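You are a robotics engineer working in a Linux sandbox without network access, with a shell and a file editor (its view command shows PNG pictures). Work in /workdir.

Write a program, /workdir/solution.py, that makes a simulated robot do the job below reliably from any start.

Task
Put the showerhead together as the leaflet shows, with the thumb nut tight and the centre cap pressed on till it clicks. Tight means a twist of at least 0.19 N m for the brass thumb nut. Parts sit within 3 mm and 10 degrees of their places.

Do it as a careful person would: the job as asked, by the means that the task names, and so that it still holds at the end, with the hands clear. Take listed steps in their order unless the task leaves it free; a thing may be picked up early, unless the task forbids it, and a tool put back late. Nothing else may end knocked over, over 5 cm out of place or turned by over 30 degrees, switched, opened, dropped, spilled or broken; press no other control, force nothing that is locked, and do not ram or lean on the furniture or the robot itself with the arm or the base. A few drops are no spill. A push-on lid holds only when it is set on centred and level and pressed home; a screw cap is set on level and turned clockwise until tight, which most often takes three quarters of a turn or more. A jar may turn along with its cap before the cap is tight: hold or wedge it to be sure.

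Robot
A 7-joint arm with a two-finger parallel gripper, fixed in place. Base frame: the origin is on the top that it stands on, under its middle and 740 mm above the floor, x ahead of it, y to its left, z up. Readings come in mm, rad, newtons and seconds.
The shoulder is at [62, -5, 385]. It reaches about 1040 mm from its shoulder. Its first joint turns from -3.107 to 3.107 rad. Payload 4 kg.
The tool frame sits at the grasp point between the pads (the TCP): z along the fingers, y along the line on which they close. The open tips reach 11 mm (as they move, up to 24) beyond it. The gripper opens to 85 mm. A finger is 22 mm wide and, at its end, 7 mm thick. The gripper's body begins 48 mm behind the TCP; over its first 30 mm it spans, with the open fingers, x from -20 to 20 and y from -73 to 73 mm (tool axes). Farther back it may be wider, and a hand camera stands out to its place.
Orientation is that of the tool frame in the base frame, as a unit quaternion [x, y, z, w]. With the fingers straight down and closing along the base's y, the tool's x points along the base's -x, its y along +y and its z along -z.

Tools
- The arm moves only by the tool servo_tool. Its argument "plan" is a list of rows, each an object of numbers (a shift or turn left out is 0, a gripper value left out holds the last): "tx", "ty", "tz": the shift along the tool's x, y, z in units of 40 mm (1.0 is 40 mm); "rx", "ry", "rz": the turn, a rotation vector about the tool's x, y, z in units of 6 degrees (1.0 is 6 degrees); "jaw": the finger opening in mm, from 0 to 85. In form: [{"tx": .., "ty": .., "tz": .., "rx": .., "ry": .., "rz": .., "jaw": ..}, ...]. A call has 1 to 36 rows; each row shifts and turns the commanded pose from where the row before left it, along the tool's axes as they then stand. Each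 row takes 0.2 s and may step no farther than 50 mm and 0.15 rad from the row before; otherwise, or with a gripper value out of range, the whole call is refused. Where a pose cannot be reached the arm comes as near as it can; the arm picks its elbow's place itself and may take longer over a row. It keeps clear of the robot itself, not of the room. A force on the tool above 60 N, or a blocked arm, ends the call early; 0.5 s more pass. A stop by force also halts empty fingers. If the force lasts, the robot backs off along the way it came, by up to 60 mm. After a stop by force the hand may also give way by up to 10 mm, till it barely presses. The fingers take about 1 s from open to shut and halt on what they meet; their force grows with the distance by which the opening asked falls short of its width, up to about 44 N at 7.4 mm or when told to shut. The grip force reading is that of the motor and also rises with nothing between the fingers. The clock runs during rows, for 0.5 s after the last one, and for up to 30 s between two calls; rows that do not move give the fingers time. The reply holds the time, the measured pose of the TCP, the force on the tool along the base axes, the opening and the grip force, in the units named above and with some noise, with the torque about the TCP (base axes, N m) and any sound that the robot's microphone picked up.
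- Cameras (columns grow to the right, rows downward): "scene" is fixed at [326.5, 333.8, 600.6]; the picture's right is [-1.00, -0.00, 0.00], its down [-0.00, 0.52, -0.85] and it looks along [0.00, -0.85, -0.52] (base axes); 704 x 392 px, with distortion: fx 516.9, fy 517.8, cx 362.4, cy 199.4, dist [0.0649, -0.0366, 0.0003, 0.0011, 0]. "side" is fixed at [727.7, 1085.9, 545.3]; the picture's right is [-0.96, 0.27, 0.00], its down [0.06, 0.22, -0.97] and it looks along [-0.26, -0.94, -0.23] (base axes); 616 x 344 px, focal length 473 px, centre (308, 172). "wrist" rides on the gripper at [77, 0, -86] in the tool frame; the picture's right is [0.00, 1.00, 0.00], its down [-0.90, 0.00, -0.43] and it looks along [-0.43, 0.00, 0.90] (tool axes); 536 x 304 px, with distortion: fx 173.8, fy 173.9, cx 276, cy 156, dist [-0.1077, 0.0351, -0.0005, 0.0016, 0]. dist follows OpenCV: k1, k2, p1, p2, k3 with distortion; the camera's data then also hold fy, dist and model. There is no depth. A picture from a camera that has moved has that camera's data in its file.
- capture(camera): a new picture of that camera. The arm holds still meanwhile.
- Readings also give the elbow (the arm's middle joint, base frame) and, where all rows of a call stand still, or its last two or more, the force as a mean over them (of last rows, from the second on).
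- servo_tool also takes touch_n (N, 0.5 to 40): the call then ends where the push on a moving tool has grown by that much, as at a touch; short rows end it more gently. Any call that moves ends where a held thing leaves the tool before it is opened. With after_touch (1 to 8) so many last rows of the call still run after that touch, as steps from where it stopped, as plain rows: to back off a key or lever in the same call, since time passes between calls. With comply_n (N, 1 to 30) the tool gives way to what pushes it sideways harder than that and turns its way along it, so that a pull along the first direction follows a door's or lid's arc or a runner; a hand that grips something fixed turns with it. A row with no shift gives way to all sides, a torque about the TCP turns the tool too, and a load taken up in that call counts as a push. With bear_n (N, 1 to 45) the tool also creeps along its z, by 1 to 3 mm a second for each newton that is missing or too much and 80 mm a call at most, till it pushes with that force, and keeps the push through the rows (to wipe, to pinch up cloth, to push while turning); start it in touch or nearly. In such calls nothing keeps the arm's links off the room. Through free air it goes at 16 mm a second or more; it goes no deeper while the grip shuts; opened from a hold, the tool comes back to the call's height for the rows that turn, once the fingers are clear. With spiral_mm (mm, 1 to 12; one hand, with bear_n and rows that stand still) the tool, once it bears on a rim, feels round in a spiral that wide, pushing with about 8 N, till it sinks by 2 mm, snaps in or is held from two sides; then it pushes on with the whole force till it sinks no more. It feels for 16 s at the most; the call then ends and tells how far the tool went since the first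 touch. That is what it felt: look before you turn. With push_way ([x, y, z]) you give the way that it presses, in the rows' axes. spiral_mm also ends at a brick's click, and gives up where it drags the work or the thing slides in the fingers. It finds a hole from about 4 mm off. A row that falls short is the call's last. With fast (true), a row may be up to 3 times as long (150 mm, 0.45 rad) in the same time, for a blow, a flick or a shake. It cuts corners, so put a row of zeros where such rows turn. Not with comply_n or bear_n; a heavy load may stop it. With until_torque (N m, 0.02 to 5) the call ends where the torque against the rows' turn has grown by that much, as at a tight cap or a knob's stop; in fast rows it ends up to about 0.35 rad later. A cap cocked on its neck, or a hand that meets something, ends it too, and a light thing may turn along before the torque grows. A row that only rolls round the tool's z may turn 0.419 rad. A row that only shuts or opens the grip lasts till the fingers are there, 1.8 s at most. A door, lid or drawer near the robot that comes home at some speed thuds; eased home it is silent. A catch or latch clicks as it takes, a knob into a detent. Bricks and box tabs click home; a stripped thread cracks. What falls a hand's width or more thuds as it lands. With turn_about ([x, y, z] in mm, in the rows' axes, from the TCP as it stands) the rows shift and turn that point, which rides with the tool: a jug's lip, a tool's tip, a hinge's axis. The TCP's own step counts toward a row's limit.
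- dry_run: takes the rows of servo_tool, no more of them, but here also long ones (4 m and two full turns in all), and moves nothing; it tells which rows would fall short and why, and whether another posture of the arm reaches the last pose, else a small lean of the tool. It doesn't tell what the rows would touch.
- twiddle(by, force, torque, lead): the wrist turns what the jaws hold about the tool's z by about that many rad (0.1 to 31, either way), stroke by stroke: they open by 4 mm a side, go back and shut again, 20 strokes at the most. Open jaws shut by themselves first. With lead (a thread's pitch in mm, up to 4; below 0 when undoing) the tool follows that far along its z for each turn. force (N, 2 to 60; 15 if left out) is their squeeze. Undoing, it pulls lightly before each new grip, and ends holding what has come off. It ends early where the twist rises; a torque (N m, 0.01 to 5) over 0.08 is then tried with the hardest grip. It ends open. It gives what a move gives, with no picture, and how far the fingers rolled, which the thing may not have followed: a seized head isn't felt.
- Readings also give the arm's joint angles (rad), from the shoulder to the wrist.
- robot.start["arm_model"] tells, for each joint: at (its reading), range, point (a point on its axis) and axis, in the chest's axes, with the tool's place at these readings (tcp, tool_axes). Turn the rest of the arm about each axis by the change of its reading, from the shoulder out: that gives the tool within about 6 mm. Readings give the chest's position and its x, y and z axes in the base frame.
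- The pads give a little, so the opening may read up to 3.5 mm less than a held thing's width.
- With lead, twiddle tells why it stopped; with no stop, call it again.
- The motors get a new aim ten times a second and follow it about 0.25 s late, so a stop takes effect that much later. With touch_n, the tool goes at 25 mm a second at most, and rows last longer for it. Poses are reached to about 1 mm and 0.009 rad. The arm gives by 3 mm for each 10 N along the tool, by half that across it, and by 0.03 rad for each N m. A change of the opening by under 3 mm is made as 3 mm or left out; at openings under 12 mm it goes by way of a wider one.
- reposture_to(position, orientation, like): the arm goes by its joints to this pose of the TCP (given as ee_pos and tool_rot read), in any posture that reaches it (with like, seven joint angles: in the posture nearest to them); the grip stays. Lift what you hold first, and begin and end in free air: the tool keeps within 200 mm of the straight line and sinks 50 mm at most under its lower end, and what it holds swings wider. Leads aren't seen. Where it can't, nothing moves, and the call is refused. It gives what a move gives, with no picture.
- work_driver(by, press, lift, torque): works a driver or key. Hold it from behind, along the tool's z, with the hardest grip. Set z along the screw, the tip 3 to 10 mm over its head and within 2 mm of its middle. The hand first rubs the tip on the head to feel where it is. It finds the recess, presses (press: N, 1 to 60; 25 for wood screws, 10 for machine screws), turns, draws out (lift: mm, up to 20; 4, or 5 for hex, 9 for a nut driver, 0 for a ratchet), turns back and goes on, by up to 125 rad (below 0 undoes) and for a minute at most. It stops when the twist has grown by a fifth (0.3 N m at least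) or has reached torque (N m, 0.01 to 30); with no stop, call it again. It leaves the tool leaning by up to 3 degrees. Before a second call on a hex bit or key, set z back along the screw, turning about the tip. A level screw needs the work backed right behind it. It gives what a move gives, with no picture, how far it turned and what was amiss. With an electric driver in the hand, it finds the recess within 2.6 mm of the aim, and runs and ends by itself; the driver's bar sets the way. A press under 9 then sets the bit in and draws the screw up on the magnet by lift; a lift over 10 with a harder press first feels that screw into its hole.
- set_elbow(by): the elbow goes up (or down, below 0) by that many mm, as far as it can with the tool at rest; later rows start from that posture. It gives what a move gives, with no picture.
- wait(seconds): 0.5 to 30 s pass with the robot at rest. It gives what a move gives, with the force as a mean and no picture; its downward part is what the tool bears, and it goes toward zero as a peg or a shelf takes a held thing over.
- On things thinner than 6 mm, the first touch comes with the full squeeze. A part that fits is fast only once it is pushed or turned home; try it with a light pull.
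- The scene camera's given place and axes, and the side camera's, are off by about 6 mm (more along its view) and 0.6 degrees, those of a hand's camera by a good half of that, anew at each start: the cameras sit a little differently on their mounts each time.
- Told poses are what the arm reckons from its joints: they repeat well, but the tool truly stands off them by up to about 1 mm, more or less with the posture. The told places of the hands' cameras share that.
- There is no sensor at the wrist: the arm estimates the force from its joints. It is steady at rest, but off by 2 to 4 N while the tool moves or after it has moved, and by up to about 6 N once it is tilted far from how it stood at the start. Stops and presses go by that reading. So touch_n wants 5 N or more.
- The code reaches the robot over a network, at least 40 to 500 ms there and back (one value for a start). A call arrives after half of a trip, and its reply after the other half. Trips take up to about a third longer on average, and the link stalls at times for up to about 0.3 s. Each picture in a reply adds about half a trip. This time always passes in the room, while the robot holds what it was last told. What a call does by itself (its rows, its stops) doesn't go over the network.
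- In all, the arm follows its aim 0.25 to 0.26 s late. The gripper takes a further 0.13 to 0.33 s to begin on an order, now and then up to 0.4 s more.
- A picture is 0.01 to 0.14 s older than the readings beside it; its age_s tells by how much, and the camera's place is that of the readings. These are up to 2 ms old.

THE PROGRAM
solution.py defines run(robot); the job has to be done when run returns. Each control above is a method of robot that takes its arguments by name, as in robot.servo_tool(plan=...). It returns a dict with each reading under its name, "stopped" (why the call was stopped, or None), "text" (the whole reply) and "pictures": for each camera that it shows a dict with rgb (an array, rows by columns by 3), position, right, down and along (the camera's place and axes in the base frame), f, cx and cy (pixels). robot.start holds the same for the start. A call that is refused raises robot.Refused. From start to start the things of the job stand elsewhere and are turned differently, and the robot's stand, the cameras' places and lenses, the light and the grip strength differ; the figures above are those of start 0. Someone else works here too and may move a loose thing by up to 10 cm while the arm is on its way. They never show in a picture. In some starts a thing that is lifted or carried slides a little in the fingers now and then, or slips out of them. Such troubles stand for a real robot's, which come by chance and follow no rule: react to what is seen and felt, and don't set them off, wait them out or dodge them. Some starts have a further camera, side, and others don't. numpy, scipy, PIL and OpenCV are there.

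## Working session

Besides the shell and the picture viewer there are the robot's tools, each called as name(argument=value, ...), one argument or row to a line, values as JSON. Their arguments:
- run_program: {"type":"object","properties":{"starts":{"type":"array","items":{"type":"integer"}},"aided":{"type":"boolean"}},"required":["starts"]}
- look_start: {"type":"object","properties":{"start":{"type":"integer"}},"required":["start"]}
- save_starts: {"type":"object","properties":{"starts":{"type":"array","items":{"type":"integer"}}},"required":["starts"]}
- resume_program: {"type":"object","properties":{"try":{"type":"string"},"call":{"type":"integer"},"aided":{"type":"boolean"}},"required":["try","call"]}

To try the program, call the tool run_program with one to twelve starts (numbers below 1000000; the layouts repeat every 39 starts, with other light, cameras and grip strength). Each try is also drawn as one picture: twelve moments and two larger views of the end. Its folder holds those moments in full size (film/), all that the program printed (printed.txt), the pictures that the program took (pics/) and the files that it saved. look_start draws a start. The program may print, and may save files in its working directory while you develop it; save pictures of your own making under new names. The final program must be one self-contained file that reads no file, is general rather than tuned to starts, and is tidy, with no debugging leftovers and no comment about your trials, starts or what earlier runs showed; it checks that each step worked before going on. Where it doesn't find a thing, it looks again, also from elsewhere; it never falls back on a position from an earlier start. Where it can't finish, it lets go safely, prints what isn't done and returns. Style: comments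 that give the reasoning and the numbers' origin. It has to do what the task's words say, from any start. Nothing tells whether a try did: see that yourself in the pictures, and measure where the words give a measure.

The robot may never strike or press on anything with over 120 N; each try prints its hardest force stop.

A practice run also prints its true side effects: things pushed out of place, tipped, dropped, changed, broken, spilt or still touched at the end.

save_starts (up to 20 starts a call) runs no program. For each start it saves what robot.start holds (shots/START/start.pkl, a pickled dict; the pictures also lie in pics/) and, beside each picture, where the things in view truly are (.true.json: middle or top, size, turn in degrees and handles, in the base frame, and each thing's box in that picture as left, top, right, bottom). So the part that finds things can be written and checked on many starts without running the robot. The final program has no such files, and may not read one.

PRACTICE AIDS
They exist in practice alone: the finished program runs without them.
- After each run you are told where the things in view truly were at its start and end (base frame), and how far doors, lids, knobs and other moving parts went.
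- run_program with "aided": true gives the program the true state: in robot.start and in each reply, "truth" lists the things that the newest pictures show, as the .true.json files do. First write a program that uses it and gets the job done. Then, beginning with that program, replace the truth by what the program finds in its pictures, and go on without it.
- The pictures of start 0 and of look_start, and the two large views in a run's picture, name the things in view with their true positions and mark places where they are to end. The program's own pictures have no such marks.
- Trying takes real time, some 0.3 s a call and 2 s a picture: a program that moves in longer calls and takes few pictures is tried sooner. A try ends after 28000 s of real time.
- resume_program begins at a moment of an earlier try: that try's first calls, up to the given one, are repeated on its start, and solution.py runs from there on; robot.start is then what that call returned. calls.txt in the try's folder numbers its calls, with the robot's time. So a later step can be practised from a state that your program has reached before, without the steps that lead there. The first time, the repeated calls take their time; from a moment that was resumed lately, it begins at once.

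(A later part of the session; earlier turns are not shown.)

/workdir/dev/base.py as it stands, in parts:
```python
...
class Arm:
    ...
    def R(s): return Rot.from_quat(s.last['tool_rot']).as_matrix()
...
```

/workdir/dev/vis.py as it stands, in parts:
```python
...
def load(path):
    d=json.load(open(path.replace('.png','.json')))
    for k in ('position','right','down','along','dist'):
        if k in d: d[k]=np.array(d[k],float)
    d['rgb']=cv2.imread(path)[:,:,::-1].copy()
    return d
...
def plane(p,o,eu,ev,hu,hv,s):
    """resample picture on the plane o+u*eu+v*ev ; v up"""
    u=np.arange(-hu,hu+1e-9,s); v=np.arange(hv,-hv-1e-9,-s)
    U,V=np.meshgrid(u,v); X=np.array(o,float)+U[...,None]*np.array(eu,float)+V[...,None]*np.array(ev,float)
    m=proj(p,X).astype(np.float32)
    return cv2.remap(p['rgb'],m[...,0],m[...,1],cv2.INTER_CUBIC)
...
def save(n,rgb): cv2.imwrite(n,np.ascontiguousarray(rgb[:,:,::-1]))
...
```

View /workdir/dev/b.png

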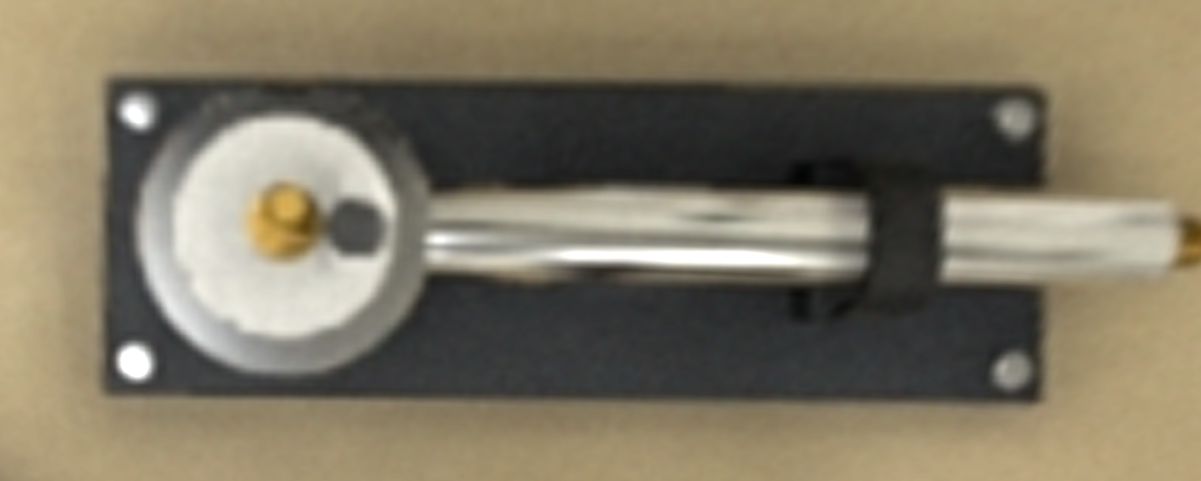

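```bash
cd /workdir; mkdir -p src; cat > src/p1_view.py <<'EOF'
import math
from collections import namedtuple

import cv2
import numpy as np
from scipy.optimize import least_squares
from scipy.spatial.transform import Rotation

UP = np.array([0.0, 0.0, 1.0])
rad = math.radians


class Trouble(Exception):
    """A step that could not be done."""


def heading(angle):
    return np.array([math.cos(angle), math.sin(angle), 0.0])


def turn(vector):
    return Rotation.from_rotvec(vector).as_matrix()


def wrap(angle, period=2 * math.pi):
    return (angle + period / 2) % period - period / 2


def at_height(point, z):
    return np.array([point[0], point[1], z], float)


def tip_reach(opening):
    """How far the finger tips stand beyond the TCP: they swing on 57 mm links, 11 mm when open, 24 when shut."""
    return math.sqrt(57.1 ** 2 - (opening / 2 - 5.4) ** 2) - 32.7


def box_corners(xs, ys, zs):
    return np.array([[x, y, z] for x in xs for y in ys for z in zs], float)


class View:
    """A picture with its camera; for the wrist camera also the tool's pose and the pixels that the hand hides."""

    def __init__(self, picture, tool=None, opening=85.0):
        self.rgb = np.asarray(picture["rgb"], np.float32)
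        self.focal = np.array([picture["f"], picture.get("fy", picture["f"])], float)
        self.centre = np.array([picture["cx"], picture["cy"]], float)
        self.dist = np.array(picture.get("dist", np.zeros(5)), float)
        self.told_position = np.array(picture["position"], float)
        u, _, vt = np.linalg.svd(np.array([picture["right"], picture["down"], picture["along"]], float).T)
        self.told_axes = u @ vt
        self.tool, self.opening = tool, opening
        self.remount(np.zeros(6))
        self.free = np.ones(self.rgb.shape[:2], np.float32)
        self.tint = None

    def remount(self, mount):
        """Correct the told camera by a shift (mm) and a turn (rad), both in the camera's own axes."""
        self.position = self.told_position + self.told_axes @ mount[:3]
        self.axes = self.told_axes @ turn(mount[3:])

    def project(self, points):
        c = (np.asarray(points, float) - self.position) @ self.axes
        depth = np.maximum(c[..., 2], 1e-3)
        x, y = c[..., 0] / depth, c[..., 1] / depth
        k1, k2, p1, p2, k3 = self.dist
        r2 = x * x + y * y
        # The lens polynomial folds back outside the picture, so it is frozen there.
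        q = np.minimum(r2, 4.0 if self.tool else 1.0)
        gain = 1 + q * (k1 + q * (k2 + q * k3))
        x, y = np.clip(x, -5, 5), np.clip(y, -5, 5)
        xd = x * gain + 2 * p1 * x * y + p2 * (q + 2 * x * x)
        yd = y * gain + p1 * (q + 2 * y * y) + 2 * p2 * x * y
        return np.stack([xd, yd], -1) * self.focal + self.centre

    def mask_hand(self):
        """Mark what pads, links and palm cover, from boxes a little larger than they are."""
        origin, axes = self.tool
        half, tip = self.opening / 2, tip_reach(self.opening)
        boxes = [box_corners((-38, 38), (-42, 42), (-90, -62))]
        for side in (-1, 1):
            boxes.append(box_corners((-12, 12), (side * (half - 0.7), side * (half + 9)), (tip - 40, tip + 1)))
            boxes.append(box_corners((-15, 15), (side * (half + 5), side * (half + 18)), (tip - 40, tip - 18)))
            boxes.append(np.vstack([box_corners((-21, 21), (side * (half + 1), side * (half + 32)), (tip - 38,)),
                                    box_corners((-21, 21), (side * 4, side * 75), (-75,))]))
        for box in boxes:
            outline = cv2.convexHull(self.project(origin + box @ axes.T).astype(np.float32))
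            cv2.fillConvexPoly(self.free, np.round(outline).astype(np.int32), 0.0)

    @staticmethod
    def sample(image, pixels):
        pixels = np.asarray(pixels, np.float32)
        grid = pixels.reshape(-1, 1, 2) if pixels.ndim == 2 else pixels
        values = cv2.remap(image, grid[..., 0], grid[..., 1], cv2.INTER_LINEAR, borderValue=0)
        return values.reshape(pixels.shape[:-1] + image.shape[2:])

    def shows(self, pixels):
        return self.sample(self.free, pixels) > 0.99
EOF
cat > src/p2_find.py <<'EOF'


# Sizes in mm, measured in close pictures. rest: height of the foot where the part is laid out.
Part = namedtuple("Part", "name radius height rest colour")
LIMITER = Part("flow limiter", 6.5, 19.0, 0.0, "green")
SEAL = Part("seal", 29.0, 8.0, 16.0, "black")
ROTOR = Part("rotor", 21.0, 10.0, 0.0, "orange")
CHAMBER = Part("spray chamber", 29.0, 21.0, 0.0, "white")
MAT = Part("nozzle mat", 28.5, 4.0, 20.0, "blue")
PLATE = Part("face plate", 29.0, 4.0, 20.0, "chrome")
NUT = Part("thumb nut", 13.0, 10.0, 0.0, "brass")
CAP = Part("centre cap", 12.0, 13.0, 0.0, "white")
PARTS = (LIMITER, SEAL, ROTOR, CHAMBER, MAT, PLATE, NUT, CAP)

ARM_AXIS = np.array([60.0, 0.0, 0.0])


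def log_colour(rgb):
    """Redness, blueness and lightness as logarithms: a colour cast or a dimmer lamp only adds a constant."""
    logs = np.log(rgb + 4)
    return np.stack([logs[..., 0] - logs[..., 1], logs[..., 2] - logs[..., 1], np.log(rgb.mean(-1) + 4)], -1)


def table_tint(view):
    """Redness and blueness of the table: the warmest of the colours that cover much of the picture."""
    colour = log_colour(cv2.blur(view.rgb, (5, 5)))[view.free > 0]
    colour = colour[colour[:, 2] > 3.8]
    counts, reds, blues = np.histogram2d(colour[:, 0], colour[:, 1], 60, [(-0.15, 0.45), (-0.65, -0.05)])
    counts = cv2.GaussianBlur(counts, (0, 0), 1.5)
    i, j = np.nonzero((counts == cv2.dilate(counts, np.ones((5, 5)))) & (counts > 0.12 * counts.max()))
    best = np.argmax(reds[i] - blues[j])
    return np.array([reds[i[best]], blues[j[best]]]) + 0.005


def ramp(value, low, high):
    return np.clip((value - low) / (high - low), 0, 1).astype(np.float32)


def colour_classes(view):
    """For each material, how much each pixel looks like it (0 to 1), judged against the table's colour."""
    colour = log_colour(cv2.GaussianBlur(view.rgb, (0, 0), 0.6))
    red, blue = colour[..., 0] - view.tint[0], colour[..., 1] - view.tint[1]
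    table = ramp(np.hypot(red, blue), 0.13, 0.07) * view.free
    # The table's own lightness nearby, so that shadows and dark corners of the lens drop out.
    weight = cv2.blur(table, (61, 61)) + 1e-3
    mean = (colour[..., 2] * table).sum() / max(table.sum(), 1.0)
    light = colour[..., 2] - (cv2.blur(colour[..., 2] * table, (61, 61)) + 1e-3 * mean) / weight
    neutral = ramp(blue - red, 0.12, 0.22) * ramp(blue - red, 0.7, 0.55)
    classes = {
        "table": table * ramp(light, -0.7, -0.45),
        "green": ramp(red, -0.25, -0.5) * ramp(blue, 0.15, 0.0),
        "orange": ramp(red, 0.25, 0.4),
        "brass": ramp(blue, -0.28, -0.42) * ramp(red, 0.38, 0.28) * ramp(red, -0.15, 0.0),
        "blue": ramp(blue - red, 0.5, 0.7) * ramp(light, -1.0, -0.7),
        "white": neutral * ramp(light, -0.1, 0.1),
        "chrome": ramp(blue - red, 0.0, 0.16) * ramp(blue - red, 0.7, 0.55) * ramp(light, -0.9, -0.5),
        "black": ramp(light, -0.85, -1.25),
        "slate": ramp(blue - red, 0.1, 0.25) * ramp(light, -0.5, -0.8),
        "oak": ramp(red, 0.05, 0.11) * ramp(red, 0.38, 0.28) * ramp(blue, -0.4, -0.28) * ramp(light, -1.5, -1.2),
    }
    return {name: image * view.free for name, image in classes.items()}


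class Plan:
    """A picture laid out on a level plane, as a map with square cells."""

    def __init__(self, view, middle, half, z, cell):
        steps = np.arange(-half, half + 0.01, cell)
        x, y = np.meshgrid(middle[0] + steps, middle[1] + steps)
        self.points = np.stack([x, y, np.full_like(x, z)], -1)
        self.pixels = view.project(self.points)
        self.view, self.cell = view, cell
        self.seen = view.sample(view.free, self.pixels)

    def of(self, name):
        return self.view.sample(self.view.classes[name], self.pixels)

    def mean(self, image, kernel):
        """Mean over the seen cells under a kernel; it fades where under half of them are seen."""
        kernel = (kernel / kernel.sum()).astype(np.float32)
        total = cv2.filter2D(image, -1, kernel, borderType=cv2.BORDER_CONSTANT)
        return total / np.maximum(cv2.filter2D(self.seen, -1, kernel, borderType=cv2.BORDER_CONSTANT), 0.55)

    def offsets(self, half):
        steps = np.arange(-int(half / self.cell) - 1, int(half / self.cell) + 2) * self.cell
        return np.meshgrid(steps, steps)

    def ring(self, image, inner, outer):
        distance = np.hypot(*self.offsets(outer))
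        return self.mean(image, (distance >= inner) & (distance <= outer))

    def peaks(self, score, least, apart, most=4):
        score, found = score.copy(), []
        while len(found) < most and score.max() >= least:
            index = np.unravel_index(np.argmax(score), score.shape)
            found.append((float(score[index]), self.points[index].copy(), index))
            score[np.linalg.norm(self.points - self.points[index], axis=-1) < apart] = 0
        return found


def spot_part(view, part, middle, half, foot=None):
    """Places (score, point) that look like the part, best first: its colour inside, table or rack around it.

    The surround is what tells a part from its picture on the leaflet, the nut from the post and the cap from the
    chamber."""
    foot = part.rest if foot is None else foot
    plan = Plan(view, middle, half, foot + 0.7 * part.height, 1.5 if half < 300 else 2.5)
    own, r = plan.of(part.colour), part.radius
    ground = np.minimum(plan.of("table") + plan.of("oak"), 1)
    if part is SEAL:
        inside = plan.ring(own, r - 4, r) * (1 - plan.ring(own, 0, r - 10)) * plan.ring(ground, 0, r - 10)
    elif part is PLATE:
        rim, hub, windows = plan.ring(own, r - 4, r), plan.ring(own, 7, 14), plan.ring(own, 17, 23)
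        inside = np.sqrt(rim * hub) * ramp(windows, 0.95, 0.65)
    else:
        inside = plan.ring(own, 0.3 * r, 0.9 * r)
    around = ramp(plan.ring(ground, r + 5, r + 14), 0.25, 0.7) * (1 - plan.ring(own, r + 4, r + 10))
    return [(score, point) for score, point, _ in plan.peaks(inside * around, 0.25, 2 * r)]


def spot_body(view, middle, half):
    """Places (score, head's axis, handle's heading) of the body: a slate cradle, bright along its middle."""
    plan = Plan(view, middle, half, 12.0, 5.0)
    slate, table, bright = plan.of("slate"), plan.of("table"), plan.of("chrome")
    x, y = plan.offsets(230)
    best, best_yaw = np.zeros_like(slate), np.zeros_like(slate)
    for yaw in np.radians(np.arange(0, 360, 5)):
        along, across = x * math.cos(yaw) + y * math.sin(yaw), np.abs(y * math.cos(yaw) - x * math.sin(yaw))
        flanks = (along > 45) & (along < 185) & (across > 12) & (across < 38)
        outside = np.maximum(np.abs(along - 73) - 117, across - 39)
        score = (plan.mean(slate, flanks) * plan.mean(table, (outside > 8) & (outside < 30))
                 * plan.mean(np.maximum(1 - table - slate, 0) * plan.seen + 0.5 * bright, np.hypot(x, y) < 30))
        best_yaw[score > best] = yaw
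        best = np.maximum(best, score)
    return [(score, point, float(best_yaw[index])) for score, point, index in plan.peaks(best, 0.15, 100)]
EOF
cat > dev/lib.py <<'EOF'
import glob,sys,json,pickle,time
sys.path.insert(0,'/workdir/dev')
import vis
exec(''.join(open(f).read() for f in sorted(glob.glob('/workdir/src/p*.py'))))
np.set_printoptions(precision=2,suppress=True,linewidth=200)
CAMR_=np.array([[0,1,0],[-0.9024,0,-0.4311],[-0.4311,0,0.9024]]).T
def mkview(path,opening=85.,tint=None):
    p=vis.load(path)
    tool=None
    if 'wrist' in path:
        Rc=np.array([p['right'],p['down'],p['along']]).T; R=Rc@CAMR_.T; u,_,vt=np.linalg.svd(R); R=u@vt
        tool=(p['position']-R@np.array([77,0,-86.]),R)
    v=View(p,tool,opening)
    if tool: v.mask_hand()
    v.tint=table_tint(v) if tint is None else tint; v.classes=colour_classes(v)
    return v
EOF
cat > dev/t1.py <<'EOF'
exec(open('/workdir/dev/lib.py').read())
tiles=[]; bodies={}
for i in range(39):
    t0=time.time()
    v=mkview(f'shots/{i}/pics/000_scene.png'); tr=json.load(open(f'shots/{i}/pics/000_scene.true.json'))['things']
    s=''
    for part,t in zip(PARTS,tr):
        f=spot_part(v,part,ARM_AXIS,950)
        d=[np.linalg.norm(p[:2]-t['centre'][:2]) for _,p in f]
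        s+=' | '+' '.join(f"{sc:.2f}{'' if dd<35 else 'X'}" for (sc,_),dd in zip(f,d))
    b=spot_body(v,ARM_AXIS,950)
    print(i,v.tint,s,'B',[(round(sc,2),int(p[0]),int(p[1]),round(math.degrees(y))) for sc,p,y in b],round(time.time()-t0,1))
    if b:
        sc,p,y=b[0]; bodies[i]=(p,y)
        tiles.append(vis.plane(vis.load(f'shots/{i}/pics/000_scene.png'),p+73*heading(y),heading(y),heading(y+math.pi/2),150,60,1.5))
vis.save('dev/a.png',vis.grid(tiles,7)); pickle.dump(bodies,open('dev/bodies.pkl','wb'))
EOF
python3 dev/t1.py
```

```text
0 [ 0.12 -0.27]  | 0.80 0.68 | 0.70 | 0.95 | 0.85 0.42X 0.33X 0.32X | 0.96 |  | 0.96 0.39X | 0.99 0.37X 0.36X 0.34X B [(0.57, 210, -475, 165), (0.55, 70, -330, 275), (0.43, -15, -510, 30), (0.43, 775, -840, 110)] 3.5
1 [ 0.11 -0.24]  | 0.88 0.29 | 0.68 | 0.99 | 0.93 0.45X 0.42X 0.38X | 1.00 |  | 0.87 | 0.96 0.71X 0.59X 0.40X B [(0.81, 345, -435, 190), (0.4, 155, -460, 5), (0.31, 45, -430, 350), (0.25, 100, -545, 35)] 3.4
2 [ 0.14 -0.35]  | 0.79 0.47 | 0.52 | 0.97 | 0.98 0.32X 0.31X 0.30X | 1.00 |  | 0.95 | 0.96 0.63X 0.44X 0.29X B [(0.7, 215, -565, 190), (0.48, 50, -460, 285), (0.35, -470, -260, 50), (0.35, 20, -590, 5)] 3.6
3 [ 0.15 -0.36]  | 0.86 0.30 | 0.75 | 0.99 | 0.38X 0.37X 0.36X 0.33X | 1.00 |  | 0.96 0.26X | 0.99 0.66X 0.51X 0.38X B [(0.98, 320, -455, 190), (0.55, -25, -75, 180), (0.46, 330, 140, 315), (0.37, 130, -490, 10)] 3.4
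4 [ 0.12 -0.29]  | 0.94 | 0.69 | 0.99 | 0.95 0.40X 0.34X 0.29X | 1.00 |  | 0.95 | 0.99 0.57X 0.48X 0.40X B [(0.92, 320, -470, 185), (0.46, 140, -505, 15), (0.41, 390, -360, 225), (0.22, 365, -585, 110)] 3.7
5 [ 0.14 -0.34]  | 0.77 0.75 | 0.65 | 0.94 | 0.82 0.41X 0.37X 0.37X | 0.99 |  | 0.96 0.35X 0.29X | 0.99 0.58X 0.48X 0.40X B [(0.64, 325, -485, 180), (0.37, 145, -515, 35), (0.3, 360, -295, 255), (0.22, 170, -625, 90)] 4.0
6 [ 0.1  -0.26]  | 0.82 | 0.61 | 0.98 | 0.99 0.49X 0.28X 0.25X | 1.00 |  | 0.89 | 0.96 0.48X 0.42X 0.36X B [(0.75, 245, -395, 195), (0.41, -460, -105, 45), (0.37, 55, -295, 295), (0.34, 5, -480, 25)] 3.7
7 [ 0.13 -0.33]  | 0.83 0.60 | 0.46 | 0.95 | 0.89 0.53X 0.39X 0.36X | 0.95 |  | 0.90 0.44X 0.31X 0.26X | 0.99 0.41X 0.40X 0.38X B [(0.56, 280, -530, 185), (0.42, 70, -395, 285), (0.37, 105, -575, 20), (0.3, 415, -115, 320)] 3.8
8 [ 0.12 -0.29]  | 0.89 | 0.60 | 0.91 | 0.98 0.41X 0.39X 0.31X | 1.00 |  | 0.89 | 0.98 0.70X 0.58X 0.42X B [(0.99, 355, -420, 190), (0.44, 170, -445, 5), (0.34, 335, -300, 285), (0.34, 10, -60, 0)] 3.9
9 [ 0.03 -0.21]  | 0.77 | 0.63 | 0.99 | 0.90 0.43X 0.43X 0.35X | 1.00 |  | 0.86 | 0.97 0.69X 0.43X 0.38X B [(1.0, 280, -360, 190), (0.58, -170, 55, 270), (0.5, -25, -65, 185), (0.44, -365, -235, 285)] 3.8
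10 [ 0.15 -0.3 ]  | 0.85 0.40 | 0.72 | 0.97 | 0.89 0.44X 0.35X 0.35X | 1.00 |  | 0.86 | 0.97 0.68X 0.63X 0.40X B [(0.81, 310, -465, 190), (0.38, 190, -485, 10), (0.3, 40, -405, 330), (0.29, 600, -160, 145)] 3.7
11 [ 0.12 -0.33]  | 0.80 0.66 | 0.55 | 0.99 | 0.96 0.37X 0.37X 0.32X | 0.99 |  | 0.91 | 0.99 0.65X 0.65X 0.48X B [(0.78, 130, -415, 190), (0.61, -90, -45, 175), (0.6, -230, 105, 270), (0.39, -135, 65, 225)] 3.7
12 [ 0.14 -0.34]  | 0.82 | 0.77 | 0.99 | 0.91 0.42X 0.38X 0.31X | 1.00 |  | 0.50 | 0.97 0.67 0.45X 0.43X B [(0.99, 540, -210, 235), (0.5, 585, -330, 170), (0.47, 415, -370, 50), (0.38, -190, -335, 90)] 3.9
13 [ 0.19 -0.33]  | 0.86 0.26 | 0.65 | 0.98 | 0.89 0.37X 0.34X 0.30X | 0.98 |  | 0.90 0.29X | 0.98 0.53X 0.49X 0.39X B [(0.54, 540, 240, 45), (0.38, 680, 450, 245), (0.34, -140, 190, 20), (0.34, -145, 295, 330)] 4.1
14 [ 0.13 -0.29]  | 0.80 0.41 | 0.79 | 0.99 | 0.76 0.40X 0.33X 0.29X | 1.00 |  | 0.94 | 0.97 0.67X 0.41X 0.39X B [(0.86, 600, 95, 235), (0.43, 615, -5, 180), (0.33, 475, -130, 65), (0.28, 585, 515, 190)] 3.8
15 [ 0.13 -0.3 ]  | 0.81 0.64 | 0.81 | 0.99 | 0.94 0.46X 0.37X 0.36X | 1.00 |  | 0.92 | 0.98 0.74X 0.50X 0.38X B [(0.92, 245, -460, 190), (0.43, -55, -55, 180), (0.41, 10, -395, 320), (0.37, 55, -495, 10)] 4.3
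16 [ 0.1  -0.29]  | 0.89 | 0.62 | 0.99 | 0.94 0.38X 0.34X 0.31X | 1.00 |  | 0.87 | 0.97 0.51X 0.40X 0.36X B [(0.89, 225, -380, 190), (0.48, 135, -270, 255), (0.43, -95, -35, 175), (0.42, -220, 120, 270)] 4.1
17 [ 0.15 -0.34]  | 0.87 0.38 | 0.85 | 0.95 | 0.94 0.39X 0.36X 0.30X | 0.99 |  | 0.91 | 0.97 0.55X 0.50X 0.42X B [(0.98, 290, -465, 190), (0.41, 95, -500, 10), (0.32, -100, -60, 185), (0.3, -340, -85, 5)] 4.0
18 [ 0.11 -0.3 ]  | 0.82 0.58 | 0.53 | 0.98 | 0.97 0.38X 0.36X 0.29X | 0.99 |  | 0.91 | 0.95 0.52X 0.52X 0.39X B [(0.69, 150, -535, 190), (0.4, 45, -555, 10), (0.34, 105, -15, 135), (0.33, 135, -395, 290)] 4.0
19 [ 0.13 -0.24]  | 0.83 | 0.84 | 0.99 | 0.92 0.61X 0.40X 0.36X | 1.00 |  | 0.95 | 0.99 0.52X 0.49X 0.39X B [(0.92, 290, -360, 185), (0.6, -115, -145, 10), (0.46, 110, -390, 15), (0.4, 335, -245, 225)] 4.0
20 [ 0.11 -0.29]  | 0.86 0.33X | 0.67 | 0.99X | 0.99 0.42X 0.40X 0.38X | 1.00 |  | 0.96 | 0.97 0.54X 0.53X 0.41X B [(0.76, 225, -425, 195), (0.47, 115, -340, 270), (0.35, 50, -455, 5), (0.35, -340, -35, 55)] 3.8
21 [ 0.18 -0.34]  | 0.80 0.38 | 0.64 | 0.95 | 0.93 0.37X 0.31X 0.28X | 1.00 |  | 0.86 0.26X | 0.98 0.50X 0.43X 0.42X B [(0.82, 435, -110, 235), (0.38, -90, 145, 180), (0.37, 320, -275, 55), (0.35, -220, -185, 355)] 4.0
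22 [ 0.09 -0.27]  | 0.81 | 0.61 | 0.99 | 0.99 0.45X 0.39X 0.35X | 1.00 |  | 0.89 | 0.95 0.67X 0.65X 0.42X B [(0.86, 175, -455, 195), (0.5, -480, -130, 45), (0.45, -30, -410, 320), (0.34, -270, 65, 220)] 3.8
23 [ 0.1  -0.29]  | 0.80 0.62 | 0.54 | 0.96 | 0.94 0.45X 0.39X 0.34X | 1.00 |  | 0.91 | 0.96 0.73X 0.54X 0.40X B [(0.65, 325, -425, 195), (0.38, 220, -455, 10), (0.29, 75, -520, 25), (0.27, 60, 55, 235)] 3.9
24 [ 0.14 -0.34]  | 0.85 | 0.67 | 0.99 | 1.00 0.38X 0.34X 0.32X | 1.00 |  | 0.87 | 1.00 0.68X 0.41X 0.40X B [(1.03, 255, 345, 325), (0.53, 445, -390, 180), (0.52, 105, -205, 185), (0.5, 95, 115, 275)] 4.0
25 [ 0.14 -0.34]  | 0.84 0.27 | 0.62 | 0.99 | 0.99 0.46X 0.43X 0.27X | 1.00 |  | 0.89 | 0.95 0.52X 0.51X 0.41X B [(0.89, 205, -500, 190), (0.46, -35, -565, 20), (0.34, -430, -235, 345), (0.34, 85, -520, 10)] 3.9
26 [ 0.11 -0.33]  | 0.87 | 0.59 | 0.96 | 1.00 0.44X 0.42X 0.27X | 1.00 |  | 0.86 | 0.97 0.52X 0.48X 0.41X B [(0.99, 255, -535, 190), (0.48, 215, -415, 90), (0.4, 75, -560, 5), (0.33, 105, -240, 10)] 3.7
27 [ 0.14 -0.33]  | 0.73 0.60 | 0.81 | 0.96 | 0.93 0.47X 0.34X 0.34X | 1.00 |  | 0.88 | 0.93 0.72X 0.54X 0.36X B [(0.75, 250, -395, 190), (0.48, -65, -75, 180), (0.41, -210, 50, 270), (0.36, 130, -415, 10)] 3.6
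28 [ 0.19 -0.34]  | 0.83 0.29 | 0.71 | 0.99 | 0.95 0.34X 0.32X 0.28X | 1.00 |  | 0.92 0.29X | 0.99 0.39X 0.36X 0.35X B [(0.71, 75, -255, 95), (0.56, 220, -430, 180), (0.54, -45, -140, 0), (0.41, 10, -495, 45)] 3.4
29 [ 0.19 -0.36]  | 0.85 | 0.60 | 0.99 | 0.75 0.47X 0.41X 0.33X | 1.00 |  | 0.90 | 0.98 0.59X 0.40X 0.40X B [(0.78, 200, -350, 190), (0.56, -475, 15, 45), (0.55, -165, 110, 265), (0.54, -20, -395, 10)] 3.2
30 [ 0.15 -0.29]  | 0.81 | 0.62 | 0.96 | 0.98 0.48X 0.40X 0.33X | 0.99 |  | 0.81 | 1.00 0.61X 0.57X 0.40X B [(0.87, 200, 495, 95), (0.47, 165, 670, 285), (0.41, 45, -75, 55), (0.4, -205, 80, 40)] 3.2
31 [ 0.13 -0.32]  | 0.84 | 0.60 | 0.82 | 0.96 0.48X 0.42X 0.37X | 1.00 |  | 0.80 | 0.98 0.74X 0.52X 0.40X B [(1.05, 315, -455, 190), (0.46, 130, -490, 10), (0.42, 5, -390, 95), (0.33, -55, -135, 290)] 3.5
32 [ 0.1  -0.29]  | 0.85 0.26 | 0.60 | 0.97 | 0.97 0.39X 0.37X 0.28X | 1.00 |  | 0.87 | 0.97 0.54X 0.39X 0.33X B [(1.0, 235, -535, 190), (0.53, 105, -430, 270), (0.43, 45, -560, 5), (0.39, -355, -115, 50)] 3.5
33 [ 0.12 -0.36]  | 0.87 | 0.65 | 1.00 | 0.97 0.47X 0.36X 0.34X | 1.00 |  | 0.94 | 0.97 0.59X 0.47X 0.39X B [(0.87, 185, -530, 190), (0.44, 315, -505, 190), (0.38, -345, -95, 55), (0.35, 0, -550, 5)] 3.5
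34 [ 0.11 -0.28]  | 0.90 | 0.72 | 0.75 | 0.92 0.38X 0.35X 0.29X | 1.00 |  | 0.66 | 0.98 0.57X 0.42X 0.35X B [(1.01, 460, 145, 235), (0.68, 95, -100, 90), (0.49, 360, -10, 60), (0.47, 355, 200, 285)] 3.4
35 [ 0.13 -0.29]  | 0.76 0.35 | 0.76 | 0.99 | 0.99 0.43X 0.34X 0.26X | 1.00 |  | 0.91 | 0.95 0.56X 0.36X 0.32X B [(0.82, 190, -530, 190), (0.5, 10, -455, 300), (0.36, 0, -555, 5), (0.3, -365, -95, 55)] 3.3
36 [ 0.12 -0.27]  | 0.86 0.25 | 0.72 | 0.99 | 0.98 0.38X 0.36X 0.35X | 1.00 |  | 0.93 | 0.93 0.71X 0.63X 0.41X B [(0.99, 170, -465, 190), (0.61, -170, 70, 270), (0.59, -30, -65, 180), (0.58, 285, -445, 190)] 3.3
37 [ 0.18 -0.35]  | 0.79 0.35 | 0.79 | 1.00 | 0.95 0.41X 0.33X 0.31X | 1.00 |  | 0.98 | 0.97 0.66X 0.38X 0.37X B [(0.62, 540, -150, 50), (0.43, 495, -285, 65), (0.36, 645, 0, 240), (0.33, 80, -65, 115)] 3.2
38 [ 0.1  -0.23]  | 0.81 0.32 | 0.73 | 0.96 | 0.96 0.38X 0.38X 0.37X | 1.00 |  | 0.93 | 0.91 0.73X 0.59X 0.39X B [(0.87, 210, -495, 190), (0.44, 140, -380, 250), (0.38, -420, -410, 100), (0.38, 25, -515, 5)] 3.1<string>:213: RuntimeWarning: invalid value encountered in sqrt
```

View /workdir/dev/a.png

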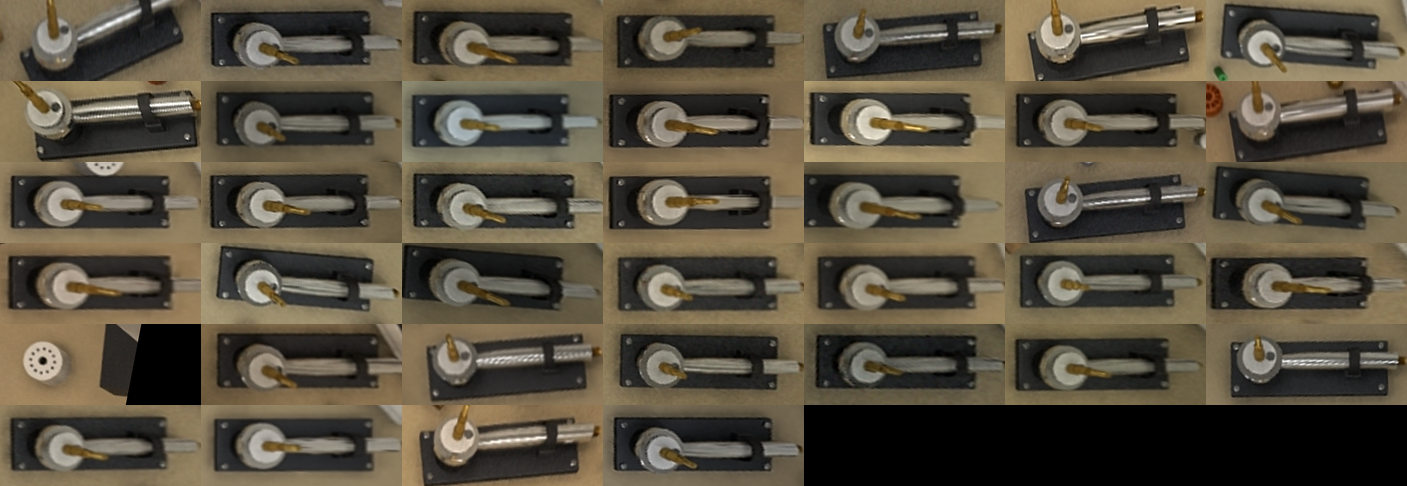

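```bash
cd /workdir; python3 - <<'EOF'
s=open('src/p2_find.py').read()
s=s.replace("inside = np.sqrt(rim * hub) * ramp","inside = np.minimum(rim, hub) * ramp")
a=s.index("def spot_body")
s=s[:a]+'''def spot_body(view, middle, half):
    """Places (score, head's axis, handle's heading) of the body: a slate cradle, a bright handle, a brass post."""
    plan = Plan(view, middle, half, 12.0, 5.0)
    slate, table = plan.of("slate"), plan.of("table")
    x, y = plan.offsets(230)
    # The post is judged at its own height, since a slanting view shifts it far from the cradle.
    post = Plan(view, middle, half, 60.0, 5.0)
    head = ramp(post.ring(post.of("brass"), 0, 25), 0.0, 0.08) * (1 - plan.ring(table, 0, 30))
    best, best_yaw = np.zeros_like(slate), np.zeros_like(slate)
    for yaw in np.radians(np.arange(0, 360, 5)):
        along, across = x * math.cos(yaw) + y * math.sin(yaw), np.abs(y * math.cos(yaw) - x * math.sin(yaw))
        flanks = (along > 45) & (along < 185) & (across > 12) & (across < 38)
        outside = np.maximum(np.abs(along - 73) - 117, across - 39)
        score = plan.mean(slate, flanks) * plan.mean(table, (outside > 8) & (outside < 30)) * head
        best_yaw[score > best] = yaw
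        best = np.maximum(best, score)
    return [(score, point, float(best_yaw[index])) for score, point, index in plan.peaks(best, 0.15, 100)]
'''
open('src/p2_find.py','w').write(s)
s=open('dev/t1.py').read().replace("for part,t in zip(PARTS,tr):","for part,t in list(zip(PARTS,tr))[5:6]:").replace("print(i,v.tint,s,","print(i,s,").replace("(round(sc,2),int(p[0]),int(p[1]),round(math.degrees(y))) for sc,p,y in b]","(round(sc,2),int(p[0]),int(p[1]),round(math.degrees(y))) for sc,p,y in b[:2]]")
open('dev/t1.py','w').write(s)
EOF
python3 dev/t1.py
cat > src/p4_arm.py <<'EOF'


# A hand pose: the TCP, the heading of the camera's side of the hand, and how far the fingers lean towards it.
# The lean turns about the line on which the fingers close, so the pads stay upright and a held part level.
Pose = namedtuple("Pose", "point yaw lean")
CAMERA = np.array([77.0, 0.0, -86.0])
SHOULDER = np.array([60.0, 0.0, 385.0])


def tool_axes(yaw, lean):
    return turn(UP * yaw) @ np.diag([1.0, -1.0, -1.0]) @ turn([0.0, lean, 0.0])


def azimuth(point):
    return math.atan2(point[1] - ARM_AXIS[1], point[0] - ARM_AXIS[0])


def reachable(pose):
    """The wrist, 310 mm behind the TCP, can be 243 to 735 mm from the shoulder; near those ends the arm is clumsy."""
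    wrist = pose.point - 310 * tool_axes(pose.yaw, pose.lean)[:, 2]
    return 275 < np.linalg.norm(wrist - SHOULDER) < 718


class Arm:
    """Moves the hand between poses and keeps track of the commanded pose, from which all rows count."""

    def __init__(self, robot):
        self.robot = robot
        self.mount = np.zeros(6)
        self.read(robot.start)
        self.aim = self.pose

    def read(self, reply):
        self.reply = reply
        self.point = np.array(reply["ee_pos"], float)
        self.axes = Rotation.from_quat(reply["tool_rot"]).as_matrix()
        self.opening = float(reply["gripper_width"])
        self.force = np.array(reply.get("mean force", reply["wrist_force"]), float)
        yaw = math.atan2(self.axes[0, 1], -self.axes[1, 1])
        self.pose = Pose(self.point, yaw, math.asin(self.axes[:, 2] @ heading(yaw)))
        return reply

    def rows(self, goal, step=40.0, turn_step=0.13, spin=None):
        """Rows in a straight line to the goal. The yaw goes the way round that keeps the last joint off its ends."""
        start = self.aim
        if spin is None:
            swing = wrap(azimuth(goal.point) - azimuth(start.point))
            joint = self.reply["joint angles"][6]
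            spin = wrap(joint + goal.yaw - start.yaw - swing) - joint + swing
        angle = math.hypot(spin, goal.lean - start.lean)
        count = max(1, math.ceil(max(np.linalg.norm(goal.point - start.point) / step, angle / turn_step)))
        rows, point, axes = [], start.point, self.aim_axes
        for share in np.arange(1, count + 1) / count:
            next_point = start.point + share * (goal.point - start.point)
            next_axes = tool_axes(start.yaw + share * spin, start.lean + share * (goal.lean - start.lean))
            shift = axes.T @ (next_point - point) / 40
            twist = Rotation.from_matrix(axes.T @ next_axes).as_rotvec() / rad(6)
            rows.append(dict(zip(("tx", "ty", "tz", "rx", "ry", "rz"), map(float, [*shift, *twist]))))
            point, axes = next_point, next_axes
        return rows

    @property
    def aim(self):
        return self._aim

    @aim.setter
    def aim(self, pose):
        self._aim = pose
        self.aim_axes = self.axes if pose is self.pose else tool_axes(pose.yaw, pose.lean)

    def servo(self, rows, **options):
        """Run the rows; True if they ran to their end."""
        for first in range(0, len(rows), 36):
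            self.read(self.robot.servo_tool(plan=rows[first:first + 36], **options))
            if self.reply["stopped"]:
                self.aim = self.pose
                return False
        return True

    def go(self, goal, jaw=None, step=40.0, **options):
        rows = self.rows(goal, step)
        if jaw is not None:
            rows[0]["jaw"] = float(jaw)
        if not self.servo(rows, **options):
            return False
        self.aim = goal
        return True

    def set_jaw(self, opening):
        self.servo([{"jaw": float(opening)}, {"tx": 0.0}, {"tx": 0.0}])

    def look(self, camera="wrist"):
        picture = self.robot.capture(camera=camera)["pictures"][camera]
        return self.view_of(picture, camera)

    def view_of(self, picture, camera):
        view = View(picture, (self.point, self.axes) if camera == "wrist" else None, self.opening)
        if view.tool:
            view.remount(self.mount)
            view.mask_hand()
        view.tint = table_tint(view)
        view.classes = colour_classes(view)
        return view
EOF
cat > dev/dbg.py <<'EOF'

import pickle
np.set_printoptions(precision=2,suppress=True,linewidth=200)
def say(a,tag=''):
    l=a.reply
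    extra=[x for x in l['text'].split('\n') if x.split(':')[0] not in ('time','ee_pos','tool_rot','wrist_force','wrist_torque','gripper_width','gripper_force','joint angles','elbow',"joints allow a turn about the tool's z of",'chest position','chest axes','mean force')]
    print(tag,'t',l['time'],'p',a.point,'e',a.point-a.aim.point,'F',a.force,'Tz',l['wrist_torque'][2],'w',l['gripper_width'],'g',l['gripper_force'],extra or '')
def keep(name,obj):
    pickle.dump(obj,open(name+'.pkl','wb'))
EOF
cat > dev/e4.py <<'EOF'
def cam_over(c,z,yaw,lean=0.):
    R=tool_axes(yaw,lean); o=R@CAMERA
    return Pose(np.array([c[0]-o[0],c[1]-o[1],z]),yaw,lean)
def run(robot):
    a=Arm(robot)
    v=a.view_of(robot.start['pictures']['scene'],'scene')
    _,B,by=spot_body(v,ARM_AXIS,950)[0]
    parts={p:spot_part(v,p,ARM_AXIS,950) for p in PARTS}
    az=azimuth(B); log=[]
    def shot(tag):
        w=a.look(); w.classes=None; log.append((tag,w)); say(a,tag); print(a.reply['joint angles'])
    a.go(Pose(at_height(a.point,330),a.pose.yaw,0))
    a.go(cam_over(B,330,az)); 
    w=a.look(); _,B,by=spot_body(w,B,150)[0]; print(B,by); shot('survey')
    for dy,back,z,lean in [(0,77,200,0),(0,60,130,0),(-90,60,130,0),(-90,0,130,0),(0,0,130,0),(90,0,130,0),(90,60,130,0),(0,10,135,25),(0,-10,125,-15)]:
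        y=az+rad(dy)
        a.go(Pose(at_height(B-back*heading(y),z),y,rad(lean))); shot('body')
    for p in PARTS:
        if not parts[p]: continue
        c=parts[p][0][1]; y=azimuth(c)
        for lean in (0,10,-10,20,-20,30,35):
            g=cam_over(c,120,y,rad(lean))
            if reachable(g): break
        else: continue
        if np.linalg.norm(g.point[:2]-ARM_AXIS[:2])<260: continue
        a.go(g); shot(p.name)
    keep('log',dict(B=B,by=by,views=[(t,dict(w.__dict__,rgb=w.rgb.astype(np.uint8),free=None)) for t,w in log]))
EOF
cat src/p*.py dev/dbg.py dev/e4.py > solution.py
```

```text
0  | 0.44 0.34X 0.30X 0.29X B [(0.42, 210, -430, 190)] 1.6
1  | 0.73 0.41X 0.34X 0.30X B [(0.64, 360, -430, 190)] 1.5
2  | 0.77 0.41X 0.33X 0.33X B [(0.54, 225, -565, 190), (0.19, 195, -705, 135)] 1.6
3  | 0.73 0.38X 0.36X 0.34X B [(0.73, 325, -455, 190), (0.21, 325, -565, 145)] 1.6
4  | 0.56 0.36X 0.33X 0.32X B [(0.69, 330, -460, 190)] 1.6
5  | 0.42 0.37X 0.33X 0.30X B [(0.48, 325, -465, 190)] 1.5
6  | 0.39X 0.37X 0.33 0.33X B [(0.56, 260, -390, 195), (0.15, 255, -525, 140)] 1.6
7  | 0.33X 0.33X 0.32X 0.31X B [(0.43, 255, -525, 190)] 1.5
8  | 0.82 0.40X 0.32X 0.28X B [(0.77, 370, -420, 190), (0.22, 195, -420, 355)] 1.5
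9  | 0.84 0.39X 0.33X 0.32X B [(0.76, 300, -355, 190)] 1.5
10  | 0.73 0.33X 0.33X 0.33X B [(0.61, 330, -460, 190)] 1.6
11  | 0.69 0.33X 0.33X 0.31X B [(0.62, 145, -415, 190)] 1.5
12  | 0.57 0.39X 0.34X 0.31X B [(0.76, 550, -200, 235)] 1.5
13  | 0.57 0.34X 0.28X 0.26X B [(0.41, 555, 220, 55), (0.39, 635, 340, 235)] 1.5
14  | 0.53 0.36X 0.30X 0.29X B [(0.66, 610, 110, 235)] 1.6
15  | 0.65 0.36X 0.33X 0.32X B [(0.72, 260, -460, 190)] 1.6
16  | 0.69 0.42X 0.34X 0.33X B [(0.68, 235, -380, 190), (0.28, 125, -275, 260)] 1.7
17  | 0.70 0.33X 0.32X 0.32X B [(0.74, 310, -460, 190), (0.17, 240, -355, 240)] 1.7
18  | 0.76 0.33X 0.33X 0.33X B [(0.52, 185, -530, 190), (0.15, 210, -660, 100)] 1.7
19  | 0.52 0.38X 0.35X 0.35X B [(0.71, 295, -345, 190), (0.24, 110, -375, 10)] 1.7
20  | 0.74 0.37X 0.37X 0.32X B [(0.6, 255, -430, 190)] 1.8
21  | 0.64 0.38X 0.33X 0.33X B [(0.61, 440, -100, 235), (0.16, 585, -70, 190)] 1.8
22  | 0.65 0.37X 0.33X 0.32X B [(0.67, 195, -460, 190)] 1.7
23  | 0.76 0.37X 0.33X 0.31X B [(0.52, 355, -430, 190)] 1.7
24  | 0.65 0.40X 0.33X 0.29X B [(0.79, 245, 350, 325), (0.19, 380, 415, 260)] 1.7
25  | 0.87 0.41X 0.33X 0.27X B [(0.67, 215, -500, 190)] 1.6
26  | 0.84 0.37X 0.32X 0.26X B [(0.57, 270, -535, 190)] 1.7
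27  | 0.65 0.35X 0.33X 0.33X B [(0.63, 275, -390, 190)] 1.7
28  | 0.52 0.33X 0.30X 0.27X B [(0.42, 230, -405, 190), (0.19, 130, -440, 20)] 1.7
29  | 0.82 0.33X 0.31X 0.30X B [(0.61, 215, -350, 190)] 1.7
30  | 0.48 0.35X 0.33X 0.30X B [(0.35, 210, 495, 100), (0.18, 185, 690, 275)] 1.6
31  | 0.86 0.37X 0.34X 0.27X B [(0.82, 325, -455, 190), (0.23, 255, -605, 115)] 1.7
32  | 0.72 0.43X 0.32X 0.28X B [(0.81, 250, -535, 190), (0.17, 265, -690, 95)] 1.6
33  | 0.69 0.39X 0.33X 0.29X B [(0.71, 205, -525, 190)] 1.7
34  | 0.57 0.40X 0.33X 0.32X B [(0.64, 460, 150, 235), (0.16, 340, 0, 50)] 1.6
35  | 0.63 0.37X 0.32X 0.31X B [(0.64, 205, -530, 190)] 1.6
36  | 0.65 0.39X 0.32X 0.29X B [(0.76, 180, -465, 190)] 1.7
37  | 0.40X 0.36 0.33X 0.28X B [(0.49, 545, -170, 55)] 1.7
38  | 0.62 0.35X 0.32X 0.32X B [(0.69, 230, -490, 190), (0.2, 135, -365, 255)] 1.7
```

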